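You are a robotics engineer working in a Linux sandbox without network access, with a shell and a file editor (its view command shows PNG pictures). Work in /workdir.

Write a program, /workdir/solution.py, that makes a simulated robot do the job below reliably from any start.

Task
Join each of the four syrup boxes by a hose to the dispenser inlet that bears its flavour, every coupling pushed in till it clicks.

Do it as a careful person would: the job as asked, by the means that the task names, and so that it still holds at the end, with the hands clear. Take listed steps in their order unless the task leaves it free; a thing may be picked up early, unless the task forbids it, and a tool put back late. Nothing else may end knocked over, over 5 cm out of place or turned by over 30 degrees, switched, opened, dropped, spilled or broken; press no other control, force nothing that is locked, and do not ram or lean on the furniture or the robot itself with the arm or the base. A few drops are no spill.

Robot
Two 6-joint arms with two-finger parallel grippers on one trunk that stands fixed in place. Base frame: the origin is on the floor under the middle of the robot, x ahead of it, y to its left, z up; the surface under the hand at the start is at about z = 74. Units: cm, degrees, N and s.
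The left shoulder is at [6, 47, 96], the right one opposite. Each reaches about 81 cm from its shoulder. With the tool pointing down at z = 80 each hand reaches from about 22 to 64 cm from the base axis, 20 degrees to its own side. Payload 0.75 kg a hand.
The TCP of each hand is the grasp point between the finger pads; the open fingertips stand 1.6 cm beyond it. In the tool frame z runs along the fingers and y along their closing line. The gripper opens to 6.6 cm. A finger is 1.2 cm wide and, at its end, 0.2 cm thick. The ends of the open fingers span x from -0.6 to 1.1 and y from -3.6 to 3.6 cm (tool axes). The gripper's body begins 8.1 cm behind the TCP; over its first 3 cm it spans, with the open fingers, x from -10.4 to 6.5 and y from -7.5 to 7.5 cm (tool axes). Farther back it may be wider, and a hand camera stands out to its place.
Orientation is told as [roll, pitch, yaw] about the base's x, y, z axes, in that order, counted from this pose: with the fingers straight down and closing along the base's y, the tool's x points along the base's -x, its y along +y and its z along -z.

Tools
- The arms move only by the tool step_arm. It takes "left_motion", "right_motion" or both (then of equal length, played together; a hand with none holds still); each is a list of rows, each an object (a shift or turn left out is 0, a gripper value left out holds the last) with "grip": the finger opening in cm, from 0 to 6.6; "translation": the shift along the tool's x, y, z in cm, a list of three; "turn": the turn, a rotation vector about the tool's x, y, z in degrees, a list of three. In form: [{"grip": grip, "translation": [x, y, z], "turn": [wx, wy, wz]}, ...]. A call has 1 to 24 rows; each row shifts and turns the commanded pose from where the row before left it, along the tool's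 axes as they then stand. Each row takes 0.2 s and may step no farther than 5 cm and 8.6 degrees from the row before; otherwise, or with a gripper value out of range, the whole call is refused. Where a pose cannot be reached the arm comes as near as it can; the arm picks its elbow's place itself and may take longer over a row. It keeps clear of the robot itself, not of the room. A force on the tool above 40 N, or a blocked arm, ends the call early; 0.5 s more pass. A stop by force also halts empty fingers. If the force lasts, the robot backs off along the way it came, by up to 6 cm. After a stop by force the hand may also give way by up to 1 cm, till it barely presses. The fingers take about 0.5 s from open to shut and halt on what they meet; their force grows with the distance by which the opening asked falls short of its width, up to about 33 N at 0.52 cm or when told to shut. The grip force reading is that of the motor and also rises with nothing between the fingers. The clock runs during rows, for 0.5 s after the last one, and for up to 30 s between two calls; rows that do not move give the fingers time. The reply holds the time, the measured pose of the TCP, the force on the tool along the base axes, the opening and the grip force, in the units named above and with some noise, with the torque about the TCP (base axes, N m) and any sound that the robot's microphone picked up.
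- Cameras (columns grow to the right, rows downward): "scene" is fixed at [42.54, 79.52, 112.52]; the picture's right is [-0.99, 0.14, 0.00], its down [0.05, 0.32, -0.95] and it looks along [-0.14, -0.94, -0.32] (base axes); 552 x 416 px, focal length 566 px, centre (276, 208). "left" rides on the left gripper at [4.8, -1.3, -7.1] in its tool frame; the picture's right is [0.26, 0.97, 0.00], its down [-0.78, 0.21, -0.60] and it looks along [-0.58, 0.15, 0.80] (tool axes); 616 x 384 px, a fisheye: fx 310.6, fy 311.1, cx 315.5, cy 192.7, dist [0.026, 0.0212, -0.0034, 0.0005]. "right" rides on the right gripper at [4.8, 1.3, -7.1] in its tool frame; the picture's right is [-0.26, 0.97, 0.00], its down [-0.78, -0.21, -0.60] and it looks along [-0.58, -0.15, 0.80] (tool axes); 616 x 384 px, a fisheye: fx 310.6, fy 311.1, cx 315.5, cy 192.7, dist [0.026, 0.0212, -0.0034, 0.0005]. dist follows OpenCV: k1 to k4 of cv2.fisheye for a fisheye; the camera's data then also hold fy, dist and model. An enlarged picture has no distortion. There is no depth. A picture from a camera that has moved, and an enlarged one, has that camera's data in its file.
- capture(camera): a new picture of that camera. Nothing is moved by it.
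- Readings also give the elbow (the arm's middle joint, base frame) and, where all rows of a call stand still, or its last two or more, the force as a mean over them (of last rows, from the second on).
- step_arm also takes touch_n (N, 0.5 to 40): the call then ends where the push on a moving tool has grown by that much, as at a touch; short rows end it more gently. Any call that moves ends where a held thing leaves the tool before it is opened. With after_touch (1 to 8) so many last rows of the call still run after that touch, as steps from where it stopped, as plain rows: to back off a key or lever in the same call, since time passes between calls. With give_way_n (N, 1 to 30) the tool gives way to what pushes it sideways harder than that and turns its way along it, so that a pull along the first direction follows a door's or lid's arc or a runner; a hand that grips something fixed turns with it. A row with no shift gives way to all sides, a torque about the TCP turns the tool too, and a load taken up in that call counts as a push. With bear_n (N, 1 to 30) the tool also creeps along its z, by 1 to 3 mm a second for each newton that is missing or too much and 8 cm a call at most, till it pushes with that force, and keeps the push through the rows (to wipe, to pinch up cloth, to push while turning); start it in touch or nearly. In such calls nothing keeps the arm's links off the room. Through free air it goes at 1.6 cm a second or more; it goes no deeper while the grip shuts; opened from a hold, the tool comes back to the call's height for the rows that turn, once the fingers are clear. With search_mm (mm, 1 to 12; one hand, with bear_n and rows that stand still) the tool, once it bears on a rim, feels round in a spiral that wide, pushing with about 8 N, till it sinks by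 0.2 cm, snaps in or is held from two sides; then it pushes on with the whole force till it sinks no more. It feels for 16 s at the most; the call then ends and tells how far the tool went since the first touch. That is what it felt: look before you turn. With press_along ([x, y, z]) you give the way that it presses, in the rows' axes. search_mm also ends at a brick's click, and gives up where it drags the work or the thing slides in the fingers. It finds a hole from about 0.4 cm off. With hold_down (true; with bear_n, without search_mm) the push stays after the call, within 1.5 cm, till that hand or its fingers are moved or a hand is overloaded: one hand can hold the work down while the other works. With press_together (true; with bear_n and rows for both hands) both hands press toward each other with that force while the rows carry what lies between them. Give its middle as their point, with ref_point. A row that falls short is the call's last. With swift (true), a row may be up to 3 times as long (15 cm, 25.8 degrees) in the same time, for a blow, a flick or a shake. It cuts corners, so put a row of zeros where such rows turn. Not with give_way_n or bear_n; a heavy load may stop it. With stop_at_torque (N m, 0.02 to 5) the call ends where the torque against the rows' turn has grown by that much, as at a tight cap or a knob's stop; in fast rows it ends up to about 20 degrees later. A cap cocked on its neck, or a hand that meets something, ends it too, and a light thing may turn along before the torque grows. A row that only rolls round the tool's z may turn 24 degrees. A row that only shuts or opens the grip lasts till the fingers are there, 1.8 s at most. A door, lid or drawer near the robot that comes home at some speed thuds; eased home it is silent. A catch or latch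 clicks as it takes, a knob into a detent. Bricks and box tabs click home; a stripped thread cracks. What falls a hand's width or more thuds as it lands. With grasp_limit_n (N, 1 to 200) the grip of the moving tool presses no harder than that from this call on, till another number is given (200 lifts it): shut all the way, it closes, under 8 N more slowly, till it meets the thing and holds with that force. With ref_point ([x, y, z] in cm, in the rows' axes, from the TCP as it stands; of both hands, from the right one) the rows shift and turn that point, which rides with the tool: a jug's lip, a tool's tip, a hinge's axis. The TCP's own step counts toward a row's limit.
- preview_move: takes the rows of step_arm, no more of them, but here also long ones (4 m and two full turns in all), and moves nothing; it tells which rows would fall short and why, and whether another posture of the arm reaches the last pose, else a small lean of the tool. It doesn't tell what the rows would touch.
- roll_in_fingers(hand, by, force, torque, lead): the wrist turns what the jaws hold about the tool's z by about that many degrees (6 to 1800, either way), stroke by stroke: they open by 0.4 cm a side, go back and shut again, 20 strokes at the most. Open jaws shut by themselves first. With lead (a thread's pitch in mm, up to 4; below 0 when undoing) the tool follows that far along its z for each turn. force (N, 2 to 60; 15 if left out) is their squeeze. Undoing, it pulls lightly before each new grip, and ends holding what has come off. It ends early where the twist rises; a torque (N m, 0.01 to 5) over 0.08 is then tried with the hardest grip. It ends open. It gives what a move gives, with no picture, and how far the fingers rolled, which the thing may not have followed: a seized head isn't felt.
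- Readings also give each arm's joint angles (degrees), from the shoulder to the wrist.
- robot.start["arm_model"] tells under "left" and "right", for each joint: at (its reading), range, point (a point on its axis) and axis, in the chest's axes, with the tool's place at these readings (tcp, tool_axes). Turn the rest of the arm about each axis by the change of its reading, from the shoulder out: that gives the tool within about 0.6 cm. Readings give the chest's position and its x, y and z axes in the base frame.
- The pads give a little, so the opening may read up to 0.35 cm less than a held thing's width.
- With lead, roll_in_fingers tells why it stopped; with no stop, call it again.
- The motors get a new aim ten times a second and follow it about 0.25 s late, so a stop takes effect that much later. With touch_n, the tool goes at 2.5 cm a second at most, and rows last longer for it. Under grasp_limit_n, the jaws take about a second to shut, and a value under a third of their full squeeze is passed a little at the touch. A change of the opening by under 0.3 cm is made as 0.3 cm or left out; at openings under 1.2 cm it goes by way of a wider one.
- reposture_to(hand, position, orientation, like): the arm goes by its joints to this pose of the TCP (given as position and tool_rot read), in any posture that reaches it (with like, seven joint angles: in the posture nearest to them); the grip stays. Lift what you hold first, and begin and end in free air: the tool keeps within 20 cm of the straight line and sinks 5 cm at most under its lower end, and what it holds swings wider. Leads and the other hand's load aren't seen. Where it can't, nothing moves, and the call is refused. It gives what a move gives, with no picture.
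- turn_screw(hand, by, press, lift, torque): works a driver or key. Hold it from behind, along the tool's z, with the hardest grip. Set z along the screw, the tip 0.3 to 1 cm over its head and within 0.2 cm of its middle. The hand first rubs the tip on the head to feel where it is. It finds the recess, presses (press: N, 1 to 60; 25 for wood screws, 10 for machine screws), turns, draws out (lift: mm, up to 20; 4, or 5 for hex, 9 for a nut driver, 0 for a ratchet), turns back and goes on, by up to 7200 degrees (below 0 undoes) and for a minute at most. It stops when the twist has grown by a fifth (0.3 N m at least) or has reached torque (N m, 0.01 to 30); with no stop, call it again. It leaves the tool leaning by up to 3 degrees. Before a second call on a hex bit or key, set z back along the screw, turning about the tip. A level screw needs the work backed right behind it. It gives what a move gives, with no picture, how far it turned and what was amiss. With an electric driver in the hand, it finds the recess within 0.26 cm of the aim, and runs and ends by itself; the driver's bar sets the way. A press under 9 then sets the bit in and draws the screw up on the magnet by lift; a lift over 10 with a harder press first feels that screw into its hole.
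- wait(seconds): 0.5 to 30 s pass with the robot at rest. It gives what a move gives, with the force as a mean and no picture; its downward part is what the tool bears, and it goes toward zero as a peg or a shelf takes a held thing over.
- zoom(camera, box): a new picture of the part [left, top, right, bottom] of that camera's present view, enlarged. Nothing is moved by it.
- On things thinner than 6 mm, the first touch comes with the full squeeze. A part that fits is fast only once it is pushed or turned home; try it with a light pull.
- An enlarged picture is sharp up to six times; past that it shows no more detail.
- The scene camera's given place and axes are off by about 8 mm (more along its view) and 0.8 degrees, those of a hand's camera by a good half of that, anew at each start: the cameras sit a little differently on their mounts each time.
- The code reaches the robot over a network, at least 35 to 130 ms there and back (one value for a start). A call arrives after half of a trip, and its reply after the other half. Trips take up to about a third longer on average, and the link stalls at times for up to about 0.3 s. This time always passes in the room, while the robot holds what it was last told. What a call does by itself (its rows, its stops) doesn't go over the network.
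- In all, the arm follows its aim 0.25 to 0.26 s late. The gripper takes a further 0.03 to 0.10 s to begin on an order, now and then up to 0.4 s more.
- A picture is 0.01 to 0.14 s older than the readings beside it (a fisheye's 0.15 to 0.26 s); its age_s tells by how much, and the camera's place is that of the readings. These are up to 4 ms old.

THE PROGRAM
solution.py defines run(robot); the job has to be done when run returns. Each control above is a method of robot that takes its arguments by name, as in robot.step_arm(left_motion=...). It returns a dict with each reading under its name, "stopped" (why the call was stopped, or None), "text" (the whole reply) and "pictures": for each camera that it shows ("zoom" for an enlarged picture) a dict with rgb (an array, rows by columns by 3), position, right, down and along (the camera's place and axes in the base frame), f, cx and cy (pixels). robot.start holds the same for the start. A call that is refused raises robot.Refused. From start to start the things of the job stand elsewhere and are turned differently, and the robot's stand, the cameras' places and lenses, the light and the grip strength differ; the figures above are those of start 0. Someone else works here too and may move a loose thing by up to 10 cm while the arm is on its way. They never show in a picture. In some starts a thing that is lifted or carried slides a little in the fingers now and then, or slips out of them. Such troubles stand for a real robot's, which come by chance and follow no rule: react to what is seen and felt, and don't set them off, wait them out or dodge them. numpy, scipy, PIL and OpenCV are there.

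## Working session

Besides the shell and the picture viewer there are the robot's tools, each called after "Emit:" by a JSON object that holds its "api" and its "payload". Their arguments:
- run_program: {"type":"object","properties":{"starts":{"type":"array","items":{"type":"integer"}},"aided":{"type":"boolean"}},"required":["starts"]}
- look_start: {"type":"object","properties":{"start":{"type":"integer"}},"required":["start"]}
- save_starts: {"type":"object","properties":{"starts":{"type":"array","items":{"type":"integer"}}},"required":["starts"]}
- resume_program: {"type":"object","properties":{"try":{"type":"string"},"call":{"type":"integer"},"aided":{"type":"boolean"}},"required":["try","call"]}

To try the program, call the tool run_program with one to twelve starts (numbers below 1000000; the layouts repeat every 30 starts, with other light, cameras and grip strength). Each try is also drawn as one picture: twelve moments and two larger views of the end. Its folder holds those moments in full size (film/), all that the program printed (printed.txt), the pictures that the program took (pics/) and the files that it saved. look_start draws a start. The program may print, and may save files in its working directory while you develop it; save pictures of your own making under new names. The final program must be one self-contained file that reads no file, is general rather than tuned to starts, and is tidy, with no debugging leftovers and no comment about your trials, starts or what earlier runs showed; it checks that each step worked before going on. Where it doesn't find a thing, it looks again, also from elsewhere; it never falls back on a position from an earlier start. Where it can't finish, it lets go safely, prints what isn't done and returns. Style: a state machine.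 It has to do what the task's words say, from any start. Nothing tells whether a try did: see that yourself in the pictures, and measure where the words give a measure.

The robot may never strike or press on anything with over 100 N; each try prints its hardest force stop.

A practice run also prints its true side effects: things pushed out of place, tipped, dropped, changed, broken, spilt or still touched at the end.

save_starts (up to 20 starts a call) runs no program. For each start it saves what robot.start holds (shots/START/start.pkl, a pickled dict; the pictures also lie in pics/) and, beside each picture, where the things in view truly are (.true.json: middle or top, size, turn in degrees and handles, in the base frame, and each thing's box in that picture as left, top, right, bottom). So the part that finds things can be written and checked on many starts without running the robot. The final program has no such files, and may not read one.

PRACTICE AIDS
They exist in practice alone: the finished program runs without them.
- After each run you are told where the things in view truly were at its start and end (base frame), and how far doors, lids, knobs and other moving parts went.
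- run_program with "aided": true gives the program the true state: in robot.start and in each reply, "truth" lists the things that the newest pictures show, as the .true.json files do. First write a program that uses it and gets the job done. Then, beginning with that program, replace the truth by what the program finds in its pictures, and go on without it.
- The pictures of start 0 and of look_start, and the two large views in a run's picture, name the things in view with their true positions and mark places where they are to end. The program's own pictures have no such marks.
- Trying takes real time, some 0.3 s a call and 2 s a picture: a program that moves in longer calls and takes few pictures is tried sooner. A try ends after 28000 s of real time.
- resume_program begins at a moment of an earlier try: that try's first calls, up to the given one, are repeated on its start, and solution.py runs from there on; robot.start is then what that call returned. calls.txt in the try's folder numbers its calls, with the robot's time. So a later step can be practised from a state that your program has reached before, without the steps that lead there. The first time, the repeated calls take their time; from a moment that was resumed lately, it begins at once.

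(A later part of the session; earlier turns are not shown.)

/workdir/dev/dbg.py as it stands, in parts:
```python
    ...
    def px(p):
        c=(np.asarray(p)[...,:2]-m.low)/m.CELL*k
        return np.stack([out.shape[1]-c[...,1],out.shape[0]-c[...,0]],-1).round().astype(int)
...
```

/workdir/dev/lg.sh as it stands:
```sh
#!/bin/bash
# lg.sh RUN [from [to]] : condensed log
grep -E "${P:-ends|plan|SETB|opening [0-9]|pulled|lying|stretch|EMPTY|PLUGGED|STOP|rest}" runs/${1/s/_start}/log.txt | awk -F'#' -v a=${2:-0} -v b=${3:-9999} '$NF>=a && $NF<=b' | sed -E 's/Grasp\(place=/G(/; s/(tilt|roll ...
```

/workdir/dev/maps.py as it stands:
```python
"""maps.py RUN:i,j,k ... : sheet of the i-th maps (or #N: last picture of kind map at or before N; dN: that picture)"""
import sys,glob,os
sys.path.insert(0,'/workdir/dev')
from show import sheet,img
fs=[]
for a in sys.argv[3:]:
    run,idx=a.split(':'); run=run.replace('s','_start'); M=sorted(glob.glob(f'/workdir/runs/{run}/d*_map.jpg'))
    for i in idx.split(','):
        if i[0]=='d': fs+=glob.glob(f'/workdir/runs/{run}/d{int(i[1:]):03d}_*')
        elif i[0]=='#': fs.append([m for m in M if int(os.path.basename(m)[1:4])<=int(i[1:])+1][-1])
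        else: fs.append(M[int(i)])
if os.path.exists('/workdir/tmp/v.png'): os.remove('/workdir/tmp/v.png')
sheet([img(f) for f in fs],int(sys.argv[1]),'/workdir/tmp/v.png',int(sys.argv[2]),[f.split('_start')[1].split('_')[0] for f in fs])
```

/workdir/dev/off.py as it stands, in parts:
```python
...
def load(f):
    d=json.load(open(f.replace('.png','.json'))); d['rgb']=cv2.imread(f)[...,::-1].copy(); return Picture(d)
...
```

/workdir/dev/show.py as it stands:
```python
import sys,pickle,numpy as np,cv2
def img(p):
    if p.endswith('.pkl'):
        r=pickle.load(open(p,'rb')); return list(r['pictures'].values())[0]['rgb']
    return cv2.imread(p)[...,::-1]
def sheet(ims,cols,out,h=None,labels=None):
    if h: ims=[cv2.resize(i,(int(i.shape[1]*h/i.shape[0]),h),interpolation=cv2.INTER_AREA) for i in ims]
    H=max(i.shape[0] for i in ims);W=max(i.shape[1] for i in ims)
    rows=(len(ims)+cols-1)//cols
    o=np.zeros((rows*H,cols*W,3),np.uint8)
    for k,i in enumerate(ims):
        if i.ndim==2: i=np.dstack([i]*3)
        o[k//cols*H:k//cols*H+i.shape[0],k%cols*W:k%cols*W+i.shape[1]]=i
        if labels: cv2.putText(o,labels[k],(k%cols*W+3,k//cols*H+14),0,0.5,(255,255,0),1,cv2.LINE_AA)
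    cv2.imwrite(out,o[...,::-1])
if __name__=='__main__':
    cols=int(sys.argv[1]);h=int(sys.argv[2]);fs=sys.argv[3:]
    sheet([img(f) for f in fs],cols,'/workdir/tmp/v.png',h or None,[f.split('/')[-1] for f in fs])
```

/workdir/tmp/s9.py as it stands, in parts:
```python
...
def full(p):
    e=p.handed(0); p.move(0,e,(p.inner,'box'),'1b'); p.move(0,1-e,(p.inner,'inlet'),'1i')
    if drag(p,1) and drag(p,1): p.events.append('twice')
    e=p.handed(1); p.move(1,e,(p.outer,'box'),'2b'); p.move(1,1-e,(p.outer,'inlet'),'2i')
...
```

View /workdir/tmp/v.png

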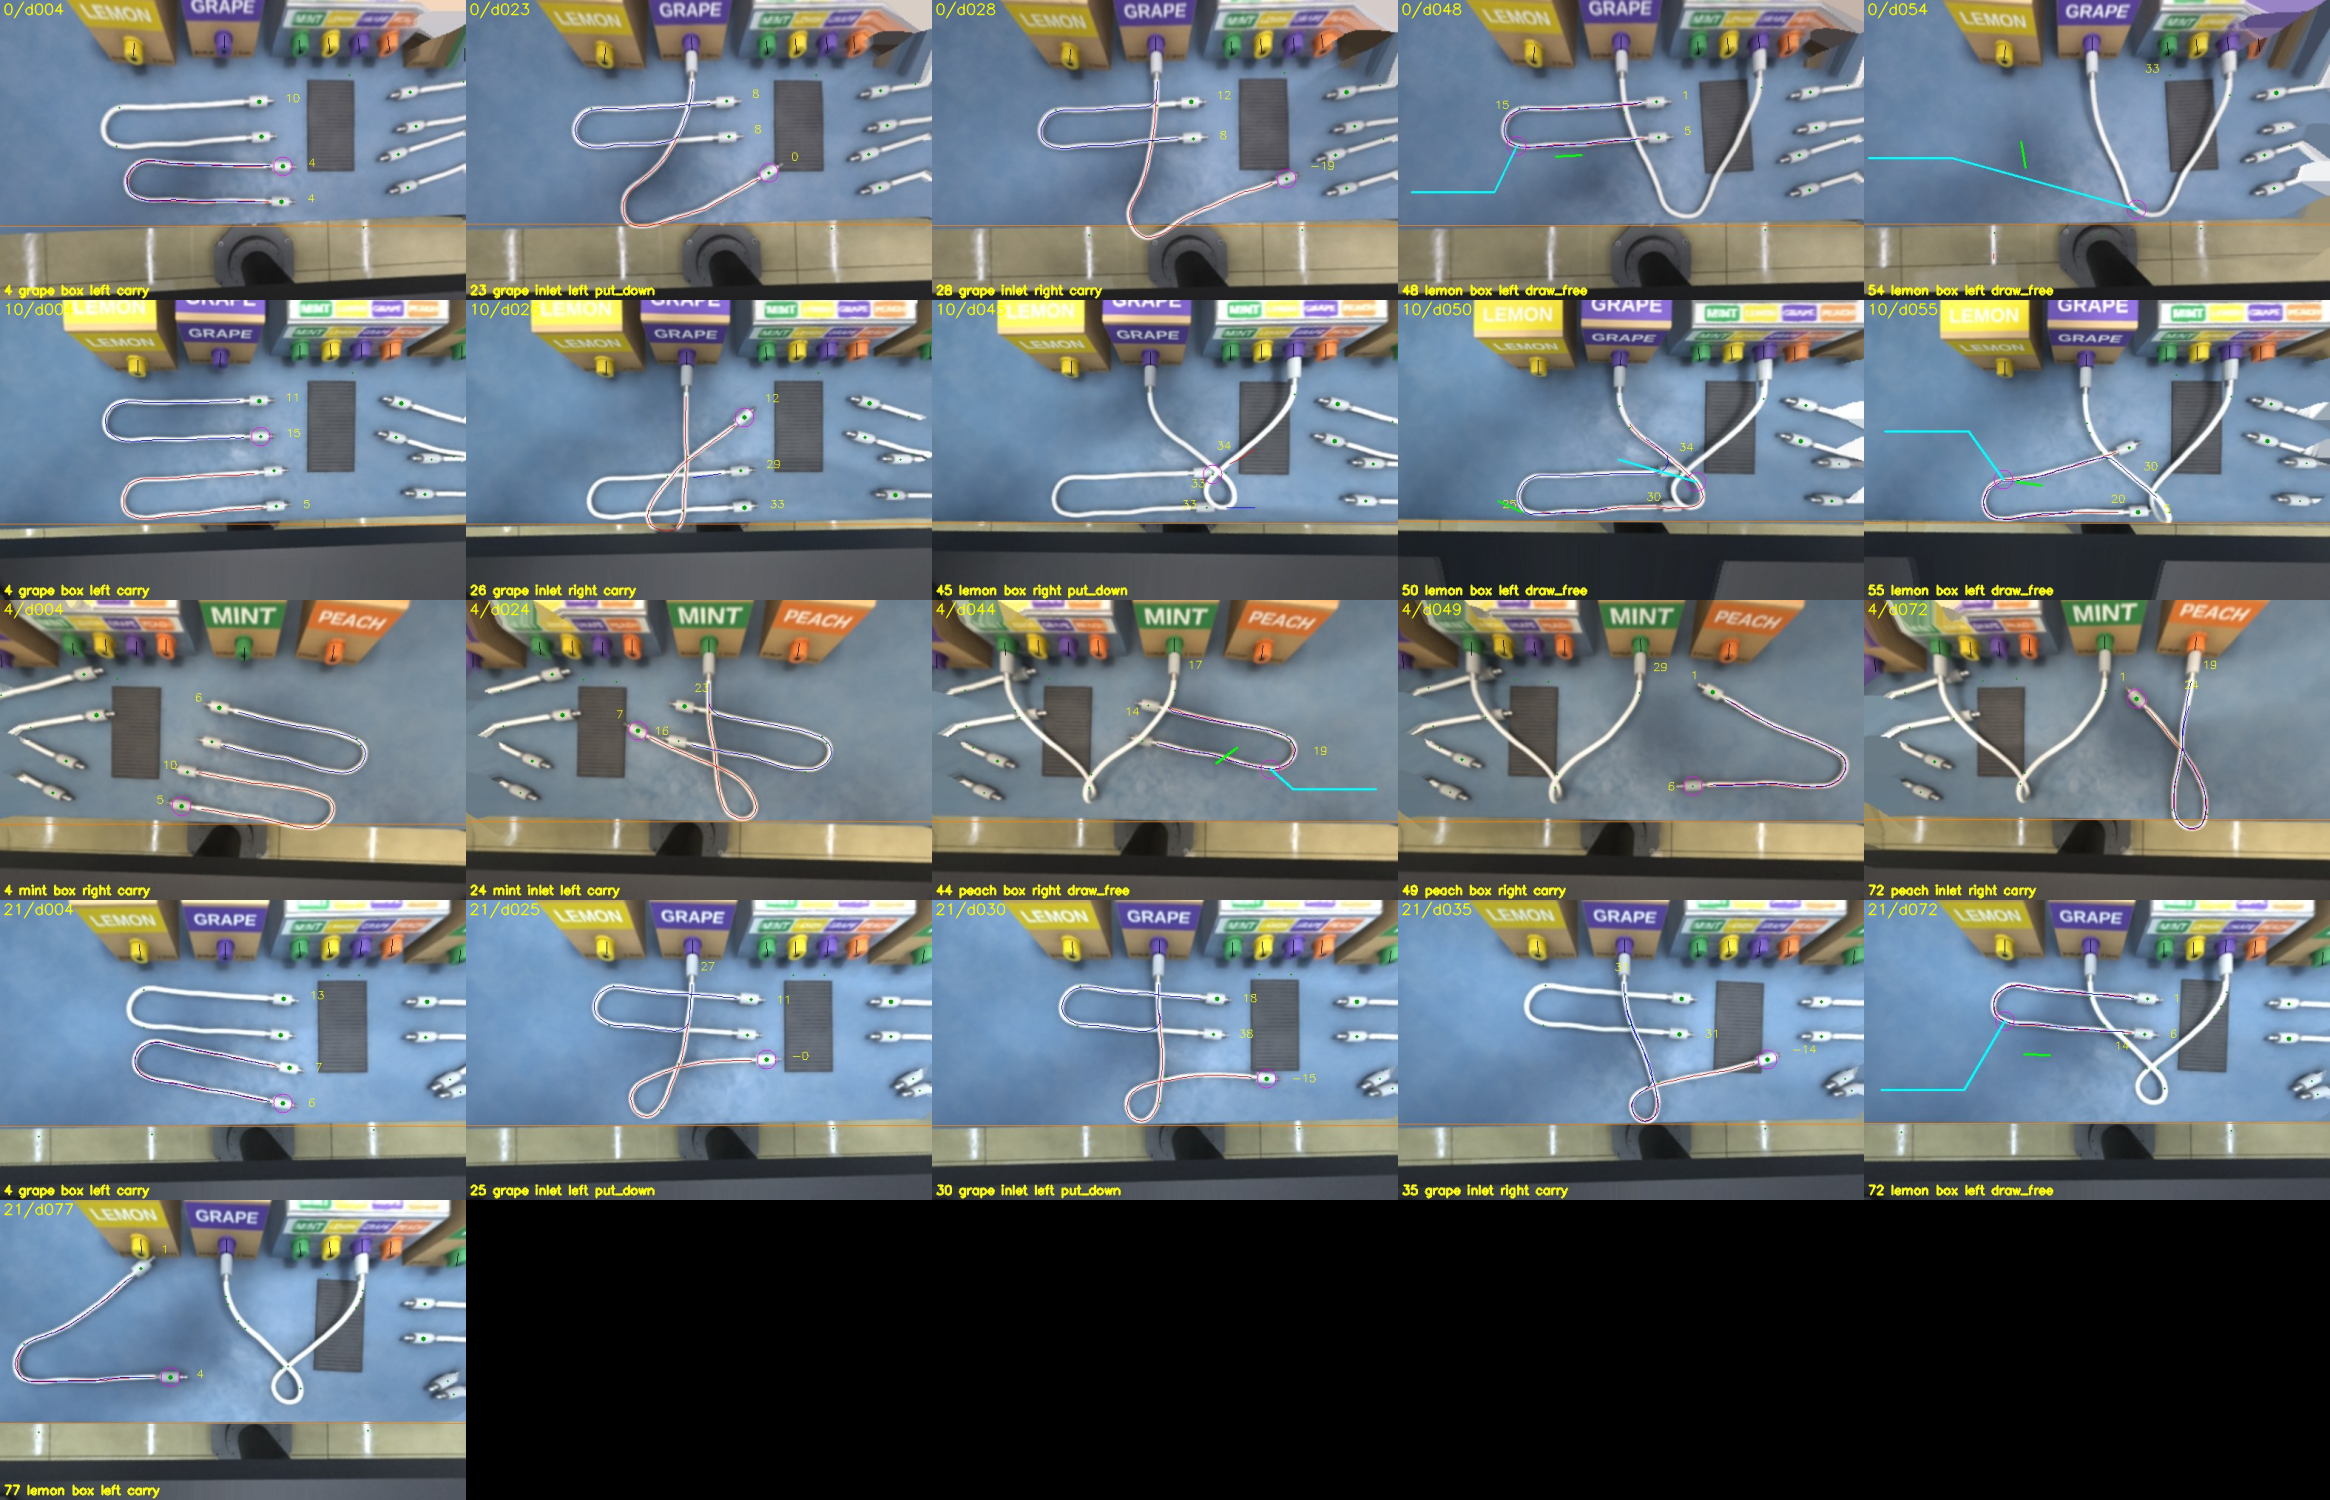

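```bash
cd /workdir; ls shots | tr '\n' ' '; ls shots/2 shots/2/pics; sed -n 1,80p dev/sim.py
```

```text
0 1 10 11 12 13 14 15 16 17 18 19 2 20 21 22 23 24 25 26 27 28 29 3 4 5 6 7 8 9 shots/2:
pics
start.pkl

shots/2/pics:
000_left.json
000_left.png
000_left.true.json
000_right.json
000_right.png
000_right.true.json
000_scene.json
000_scene.png
000_scene.true.json
"""Runs the real state machine on my own hose model, with drawn maps.  sim.py NAME cases... [k=v]"""
exec(open('/workdir/dev/ev.py').read())
import traceback, shutil
OPT = dict(slip=0.02, trouble=1, rounds=30)
R = None
def note(*a): R.log.append(' '.join(fmt(x) for x in a))

class Shot:
    def __init__(self, eye):
        w = R.w; self.eye, self.axes = eye, np.eye(3)
        self.hoses = [(w.nodes(i), w.coupling(i, 0), w.coupling(i, 1)) for i in range(w.count)]
    def ray(self, p): return -UP

def smooth(P):
    from scipy.interpolate import CubicSpline
    return CubicSpline(np.arange(len(P)), P)(np.arange(0, len(P) - .99, 1 / 4))

def draw_map(self, pictures, low, high, height):
    self.low, self.height = np.array(low[:2]), height; shot, w = pictures[-1], R.w; eye = shot.eye
    size = ((np.array(high[:2]) - self.low) / self.CELL).astype(int); self.points = self.point(np.indices(size).T + 0.5); K = 2
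    im = np.full((size[1] * K, size[0] * K, 3), (140, 130, 90), 'u1')
    grow = lambda p: (eye[2] - height) / np.maximum(eye[2] - np.asarray(p)[..., 2:], 5)
    px = lambda p: np.round((((eye + (np.asarray(p) - eye) * grow(p))[..., :2] - self.low) / self.CELL * K - 0.5) * 8).astype('i4')
    def poly(P, col): cv2.fillConvexPoly(im, px(np.array(P)), col, cv2.LINE_AA, 3)
    def bar(a, b, r, col):
        A, B = px(a).astype(float), px(b).astype(float); d = B - A; n = np.array([-d[1], d[0]]) / (np.hypot(*d) + 1e-6); s = r * grow(a)[0] / self.CELL * K * 8
        if np.hypot(*d) < 0.8 * np.linalg.norm(a - b) / self.CELL * K * 8: cv2.circle(im, A.astype('i4'), int(0.8 * s), col, -1, cv2.LINE_AA, 3)
        d = d / (np.hypot(*d) + 1e-6) * 5
        cv2.fillConvexPoly(im, np.array([A + n * s - d, B + n * s + d, B - n * s + d, A - n * s - d]).astype('i4'), col, cv2.LINE_AA, 3)
    segs = []
    for P, *C in shot.hoses:
        P = smooth(P); segs += [((a[2] + b[2]) / 2, a, b, 0.4, 235) for a, b in zip(P, P[1:])]
        for c in C: segs += [(c.at(3)[2], c.at(0), c.at(1.5), 0.33, 125), (c.at(3)[2] + .01, c.at(1.55), c.at(4.65), 0.9, 200), (c.at(3)[2], c.at(4.7), c.at(5.7), 0.5, 165)]
    segs.sort(key=lambda s: s[0])
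    def paint(S):
        for z, a, b, r, g in S: bar(a, b, r, (int(g * .8),) * 3); bar(a, b, r - 0.13, (g,) * 3)
    paint([s for s in segs if 40 < s[0] < 74])
    poly([(w.edge, w.yd - 62, 74), (w.edge, w.yd + 62, 74), (99, w.yd + 62, 74), (99, w.yd - 62, 74)], (95, 122, 150))
    poly([(w.xf + x, w.yd + y, 74.4) for x, y in ((-20.3, -4.5), (-20.3, 4.5), (-3.3, 4.5), (-3.3, -4.5))], (70, 70, 72))
    for (fl, kind), l in w.sockets.items():
        s = axes_along(l.axis)[1] * (5.5 if kind == 'box' else 4); b = l.at(2.2) * LEVEL
        poly([b + s + 74 * UP, b - s + 74 * UP, b - s + 86 * UP + 20 * l.axis, b + s + 86 * UP + 20 * l.axis], (175, 140, 90) if kind == 'box' else (110, 130, 150))
    paint([s for s in segs if s[0] >= 74])
    for (fl, kind), l in w.sockets.items(): bar(l.origin, l.at(2.2), 1.25, dict(lemon=(200, 170, 20), grape=(90, 50, 150), mint=(30, 130, 70), peach=(220, 110, 40))[fl])
    poly([(-30, -99, 89.5), (-30, 99, 89.5), (14.5, 99, 89.5), (14.5, -99, 89.5)], (35, 35, 35))
    im = cv2.GaussianBlur(cv2.resize(im, None, fx=1 / K, fy=1 / K, interpolation=cv2.INTER_AREA).astype('f4'), (0, 0), 0.6)
    im += R.noise.normal(0, 2, im.shape[:2])[..., None]
    self.clear = np.abs(self.points[..., 1] - eye[1] + 5 * np.sign(w.yd - eye[1])) < 37 if len(pictures) > 1 else np.ones(size[::-1], bool)
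    self.log = np.log(np.clip(im, 0, 255) + 15).astype('f4')
Map.__init__ = draw_map; HoseMap.BEAM = 1200
def join_views(p): pass
def socket_map(p): return None
def find_sockets(a): return dict(R.w.sockets)
def track_sockets(a, known): return dict(R.w.sockets), set(known)
Arm.calibrate_camera = lambda self: None
Arm.picture = lambda self: Shot(self.pose.to_base(self.camera))
Arm.close_up = lambda self, o, *a: o
Survey.amend = lambda *a: None

def others(i, e):
    w = R.w; P = []
    for j in range(w.count):
        Q = dense(w.nodes(j), 8); P.append(Q if j != i else Q[24:] if e == 0 else Q[:-24])
        P += [w.coupling(j, f).at(np.arange(0, 5.7, .4)[:, None]) for f in (0, 1) if (j, f) != (i, e)]
    return np.vstack(P)

def see_coupling(arm, guess, roughly):
    w = R.w; d, i, e = min((distance(w.coupling(i, e), guess) + 9 * (w.coupling(i, e).axis @ guess.axis < 0.85), i, e) for i in range(w.count) for e in (0, 1))
    c = w.coupling(i, e); body = c.at(np.arange(1, 5.3, 0.4)[:, None]); P = others(i, e); P = P[P[:, 2] > c.at(3)[2] + 0.3]
    hidden = (cdist(body[:, :2], P[:, :2]).min(1) < 0.6).mean() if len(P) else 0
    if d > 2.8 or not 74 < c.at(3.1)[2] < 77.2 or not -0.35 < c.axis[2] < 0.5 or hidden > 0.3:
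        note('  not seen', d, c.at(3.1)[2], c.axis[2], hidden); raise Covered('the coupling does not lie open where it was')
    return c
def see_held(arm, picture, held): return R.w.coupling(*R.key).to_tool(arm.pose) if R.key else held
def search_socket(arm, overview, flavour, guess): return min(R.w.sockets.values(), key=lambda s: np.linalg.norm(s.origin - guess.origin))
class Plugging:
    def __init__(self, arm, held, socket, flavour, roll):
        self.arm, self.socket, self.pose = arm, socket, lambda gap: plugging_pose(held, socket, gap, roll); front = self.pose(4.5)
        arm.travel(front.shifted(front.axes @ [0, -1.2 * arm.side, 0] + 0.7 * UP), step=3)
    def rehearse(self): pass
```

```bash
cd /workdir; cat > tmp/lay.py <<'E'
import json,glob,numpy as np,cv2
tiles=[]
for s in range(30):
    H={};box={};disp=None
    for f in glob.glob(f'shots/{s}/pics/*.true.json'):
        t=json.load(open(f)); t=t if isinstance(t,list) else t.get('things') or sum([v for v in t.values() if isinstance(v,list)],[])
        for x in t:
            if x['name']=='syrup hose': H[tuple(np.round(x['centre'],0))]=np.array(x['corners'])
            if 'box' in x['name']: box[x['name']]=x
            if 'disp' in x['name']: disp=x
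            if 'mat' in x['name']: mat=x
    if disp: xf,yd=disp['centre'][0]-11.9,disp['centre'][1]
    else:
        xf=min((46,51,56),key=lambda v:abs(v-mat['centre'][0]-11.5)); yd=5*round(mat['centre'][1]/5)
    im=np.full((170,440,3),255,'u1'); px=lambda p:np.int32(np.stack([220-(p[...,1]-yd)*3.6,25+(xf-p[...,0])*3.6],-1))
    cv2.line(im,px(np.array([xf-29,yd-70])),px(np.array([xf-29,yd+70])),(0,140,255),1)
    for k in H.values():
        p=px(k)
        for a,b,z in zip(p,p[1:],k[:,2]): cv2.line(im,a,b,(0,0,0) if 74.2<z<74.8 else (0,0,255) if z>74.8 else (255,0,0),2)
    for b in box.values(): cv2.circle(im,px(np.array(b['centre'])-[11.6,0,0]),4,(0,150,0),-1)
    cv2.putText(im,f'{s} xf{xf:.0f} yd{yd:.0f}',(3,14),0,.5,(200,0,0),1); cv2.rectangle(im,(0,0),(439,169),(180,180,180)); tiles.append(im)
cv2.imwrite('tmp/v.png',np.vstack([np.hstack(tiles[i:i+5]) for i in range(0,30,5)]))
E
python3 tmp/lay.py
```

```text
(no output)
```

View /workdir/tmp/v.png

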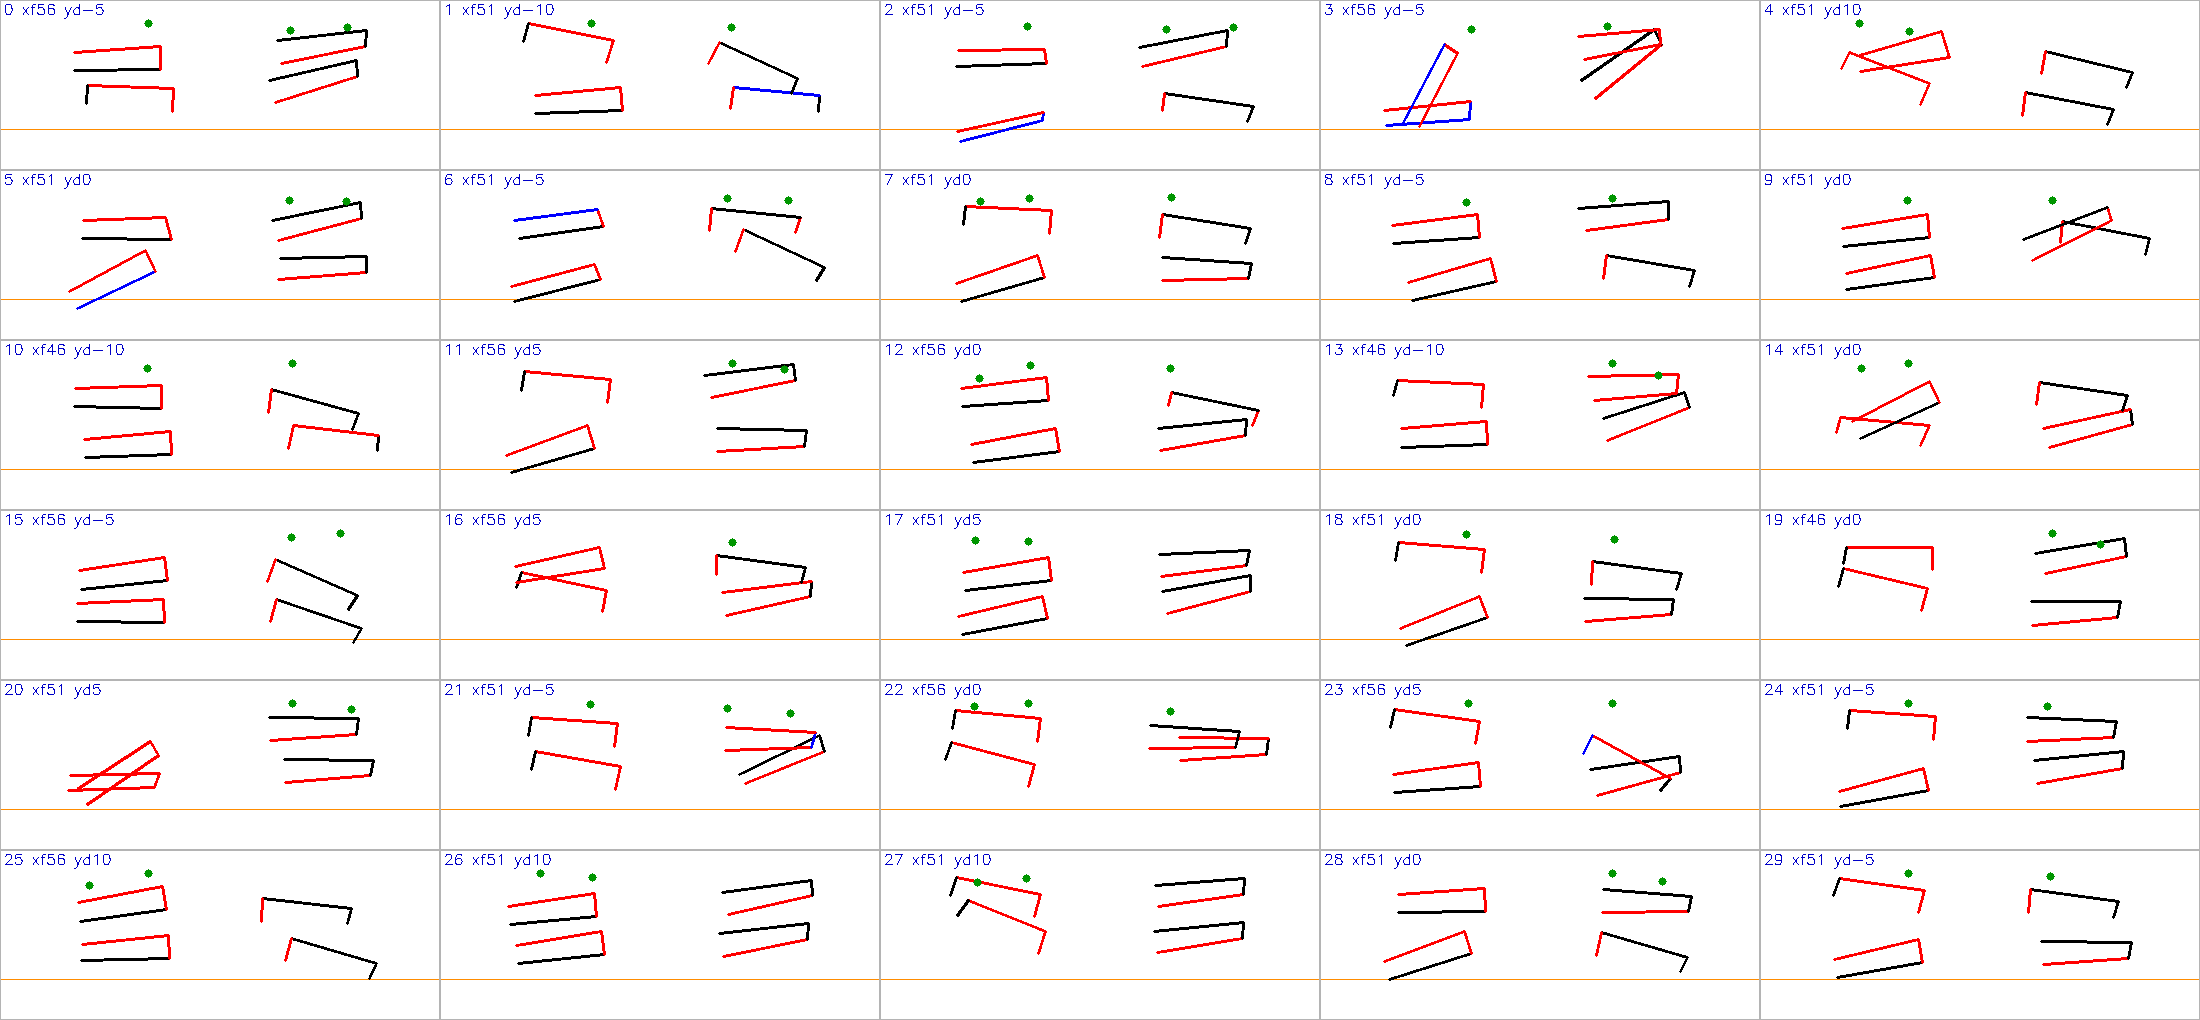

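```bash
cd /workdir; ls runs/044_start2/ | head -60 | tr '\n' ' '; ls runs/044_start2/film; dev/lg.sh 044s2 0 45; grep -n "#3[0-9]\|#40" runs/044_start2/log.txt | tail -22 | cut -c1-170
```

```text
calls.txt d001_loc_C.jpg d002_loc_C.jpg d004_map.jpg d005_above.jpg d006_loc_C.jpg d007_loc_C.jpg d008_loc_S.jpg d009_ref_C.jpg d010_loc_C.jpg d011_loc_S.jpg d012_ref_C.jpg d013_ref_S.jpg d014_ref_C.jpg d015_ref_S.jpg d016_ref_C.jpg d017_ref_S.jpg d018_ref_C.jpg d019_ref_S.jpg d020_ref_C.jpg d021_ref_S.jpg d023_map.jpg d024_above.jpg d025_loc_C.jpg d026_loc_C.jpg d027_loc_S.jpg d028_ref_C.jpg d029_loc_S.jpg d030_ref_C.jpg d031_ref_S.jpg d032_ref_C.jpg d033_ref_S.jpg d034_ref_C.jpg d035_ref_S.jpg d036_ref_C.jpg d037_ref_S.jpg d038_ref_C.jpg d039_loc_C.jpg d040_ref_S.jpg d042_map.jpg d043_above.jpg d044_loc_C.jpg d045_loc_C.jpg d047_map.jpg d048_above.jpg d049_above.jpg d050_above.jpg d053_map.jpg d054_above.jpg d055_above.jpg d056_above.jpg d058_map.jpg d059_above.jpg d060_above.jpg d061_above.jpg d063_map.jpg d064_above.jpg d065_loc_C.jpg d066_loc_C.jpg d068_map.jpg 00_0s.png
01_23s.png
02_64s.png
03_86s.png
04_111s.png
05_145s.png
06_193s.png
07_247s.png
08_310s.png
09_384s.png
10_512s.png
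11_630s.png
 ends -0.9@[44.1 8.86] 9.1@[39.9 8.66] 25.3@[24.3 10.26] 31.7@[27.13 10.06] #3
 plan 0.00 left L([44.1 5.86] [0. 1. 0.]) G(3.3, 25, 10, 3.4) carry #3
 lying [-0.8 -0.94 -0.7 ] [0.02 1. 0.04] 0.83 #6
 lying [ 0.34 -0.06 0.01] [0.02 1. 0.04] 0.87 #7
 opening 1.65 #7
PLUGGED ('grape', 'box') #21
 ends 17.3@[40.84 4.7 ] 29.7@[-6.75 22.51] 47.0@[23.05 49.75] 47.7@[22.25 29.15] #22
 plan 0.00 right L([43.44 3.2] [-0.87 0.5 0. ]) G(3.3, 25, 18, 3.4) carry #22
 lying [-0.08 -0.32 -0.08] [-0.87 0.48 0.02] 0.83 #25
 lying [0.07 0.02 0.01] [-0.87 0.49 0.02] 0.82 #26
 opening 1.54 #26
STOP right stopped in row 6 (right hand): the held thing left the tool; the commanded pose is now the measured one [ 52.11 -11.05 
SETBACK insert stopped in row 6 (right hand): the held thing left the tool; the commanded pose is now the measured one #40
 ends 36.0@[ 50.6 -11.09] 36.3@[ 44.79 -10.52] 45.6@[ 43.16 -14.62] 52.3@[-6.84 4.31] #41
 plan 0.00 right L([ 53.57 -11.48] [-0.99 0.13 0. ]) G(4.1, 25, 0, 3.4) put_down #41
 lying [-0.24 -0.09 2.91] [-0.98 -0.07 -0.17] 0.46 #44
 lying [-0.24 -0.09 2.91] [-0.98 -0.07 -0.17] 0.45 #45
SETBACK go_to_coupling the coupling does not lie open where it was #45
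79:  held L([-2.14  0.01  3.2 ] [ 0.91  0.01 -0.41]) 0.79 #30
80:  socket L([51.49 -7.94 78.02] [ 1.    0.01 -0.02]) 0.94 tip -2.75 0.48 [-0.22 -0.32] #31
81:  held L([-2.18 -0.01  3.21] [ 0.91  0.01 -0.41]) 0.80 #32
82:  socket L([51.39 -7.95 78.06] [ 1.    0.01 -0.02]) 0.89 tip -1.34 0.97 [-0.01  1.27] #33
83:  held L([-2.13 -0.04  3.21] [ 0.91  0.01 -0.41]) 0.85 #34
84:  socket L([51.4  -7.97 78.06] [ 1.    0.01 -0.02]) 0.88 tip -1.11 0.21 [0.05 0.24] #35
85:  held L([-2.13  0.03  3.18] [ 0.91  0.01 -0.41]) 0.83 #36
86:  socket L([51.44 -7.93 78.05] [ 1.    0.01 -0.02]) 0.85 tip -0.58 0.02 [ 0.06 -0.01] #37
87:   straight 3 0.18 0.13 [-9.4 -5.7  0.7] #37
88:   straight 6 0.39 0.18 [-10.8  -4.8   1.3] #37
89:   straight 9 0.47 0.22 [-15.8  -6.6   1.1] #37
90:   straight 12 0.81 0.29 [-19.   -6.9   1.5] #37
91:  held L([-1.99  0.04  3.46] [ 0.88  0.   -0.48]) 0.76 #39
92:  socket L([51.46 -7.91 78.03] [ 1.    0.01 -0.02]) 0.96 tip 0.78 0.02 [ 0.83 -4.3 ] #40
93:STOP right stopped in row 6 (right hand): the held thing left the tool; the commanded pose is now the measured one [ 52.11 -11.05  81.02] [ 52.35 -10.42  83.12] #40
94:SETBACK insert stopped in row 6 (right hand): the held thing left the tool; the commanded pose is now the measured one #40
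95:[180] release #40
96:[184] look #40
```

View /workdir/runs/044_start2/film.png

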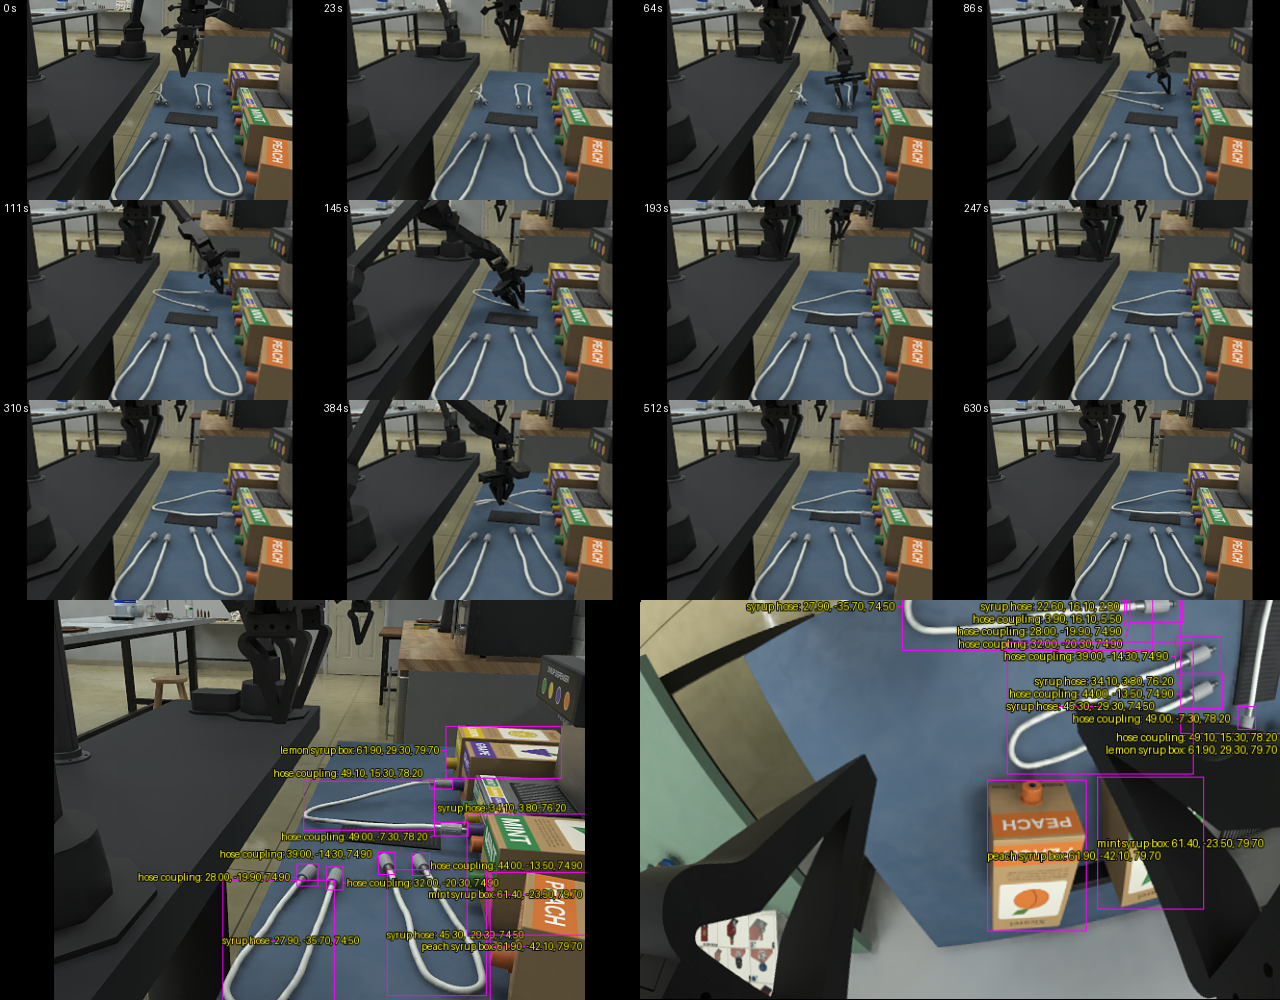

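```bash
cd /workdir; python3 dev/maps.py 6 330 044s10:#86,d88,d90,d91,#210,d212,d214,d215 044s12:d103,d104,d105,#146,d148,d149,d150,d151 044s2:d26,d39; dev/lg.sh 044s10 82 102 | grep -v ends; dev/lg.sh 044s10 205 222| grep -v ends; dev/lg.sh 044s12 100 106| grep -v ends
```

```text
 plan 0.00 right L([ 38.4 -20.19] [-0.5 -0.87 0. ]) G(3.3, 0, 0, 3.4) put_down #82
 lying [ 0.15 -0.25 0.07] [-0.48 -0.88 0.01] 0.77 #85
 lying [ 0.09 -0.06 -0.01] [-0.48 -0.88 0.01] 0.74 #86
 opening 1.67 #86
 rest 0.01 L([ 29.83 -17.3] [-0.21 -0.98 0. ]) 0 #86
 plan 0.00 right L([ 30.39 -16.37] [-0.38 -0.92 0. ]) G(3.3, 25, 10, 3.4) carry #87
 lying [0.76 0.74 0.06] [-0.35 -0.93 -0.1 ] 0.55 #90
 lying [0.76 0.74 0.06] [-0.35 -0.93 -0.1 ] 0.60 #91
SETBACK go_to_coupling the coupling does not lie open where it was #91
 plan 0.00 right L([ 28.65 -20.6] [-0.35 -0.94 0. ]) G(3.1, 0, 0, 3, False, True) draw_free #92
 stretch [ 0.56 -0.21 0. ] 0.75 #94
 stretch [ 0.19 -0.07 0. ] 0.81 #95
 opening 0.61 #96
 plan 0.00 right L([ 36.94 -16.91] [-0.61 -0.79 0. ]) G(2.9, 25, 18, 3.4) carry #97
 lying [ 0.01 -0.47 0.49] [-0.58 -0.81 -0.02] 0.83 #100
 lying [0.16 0.06 0.01] [-0.59 -0.81 -0.02] 0.79 #101
 opening 1.67 #101
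STOP right stopped in row 5 (right hand): the held thing left the tool; the commanded pose is now the measured one [ 34.82 -21.04 
SETBACK pick stopped in row 5 (right hand): the held thing left the tool; the commanded pose is now the measured one #101
 plan 0.00 right L([ 36.84 -15.13] [-0.61 -0.79 0. ]) G(3.3, 35, -18, 2.7) carry #102
PLUGGED ('peach', 'box') #205
 plan 0.00 right L([ 38.59 -31.71] [-0.96 -0.28 0. ]) G(3.1, 0, 0, 3, False, True) draw_free #206
 stretch [ 0.14 -0.48 0. ] 0.85 #208
 stretch [ 0.03 -0.08 0. ] 0.84 #209
 opening 0.61 #210
 plan 0.00 right L([ 31.74 -26.79] [-0.38 -0.92 0. ]) G(3.3, 25, 10, 3.4) carry #211
 lying [1.55 0.35 0.42] [-0.44 -0.88 -0.17] 0.54 #214
 lying [1.55 0.35 0.41] [-0.44 -0.88 -0.17] 0.53 #215
SETBACK go_to_coupling the coupling does not lie open where it was #215
 plan 0.00 right L([ 29.95 -31.64] [-0.41 -0.91 0. ]) G(3.1, 0, 0, 3, False, True) draw_free #216
 stretch [ 0.64 -0.28 0. ] 0.73 #218
 stretch [ 0.14 -0.08 0. ] 0.74 #219
 opening 0.80 #220
 plan 0.00 right L([ 35.14 -18.04] [-0.61 -0.79 0. ]) G(3.3, 35, 10, 3.4) carry #221
 plan 0.00 right L([50.14 -3.45] [-0.99 0.16 -0. ]) G(4.1, 25, 0, 3.4) put_down doubtful #101
 lying [-0.08 0.52 0.18] [-0.97 0.15 0.17] 0.54 #104
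 lying [0.23 0.45 0.29] [-0.98 0.16 0.12] 0.54 #105
SETBACK go_to_coupling the coupling does not lie open where it was #105
 plan 0.00 left L([33.21 4.34] [-0.66 0.75 0. ]) G(3.1, 0, 0, 3, False, True) draw_free doubtful #106
```

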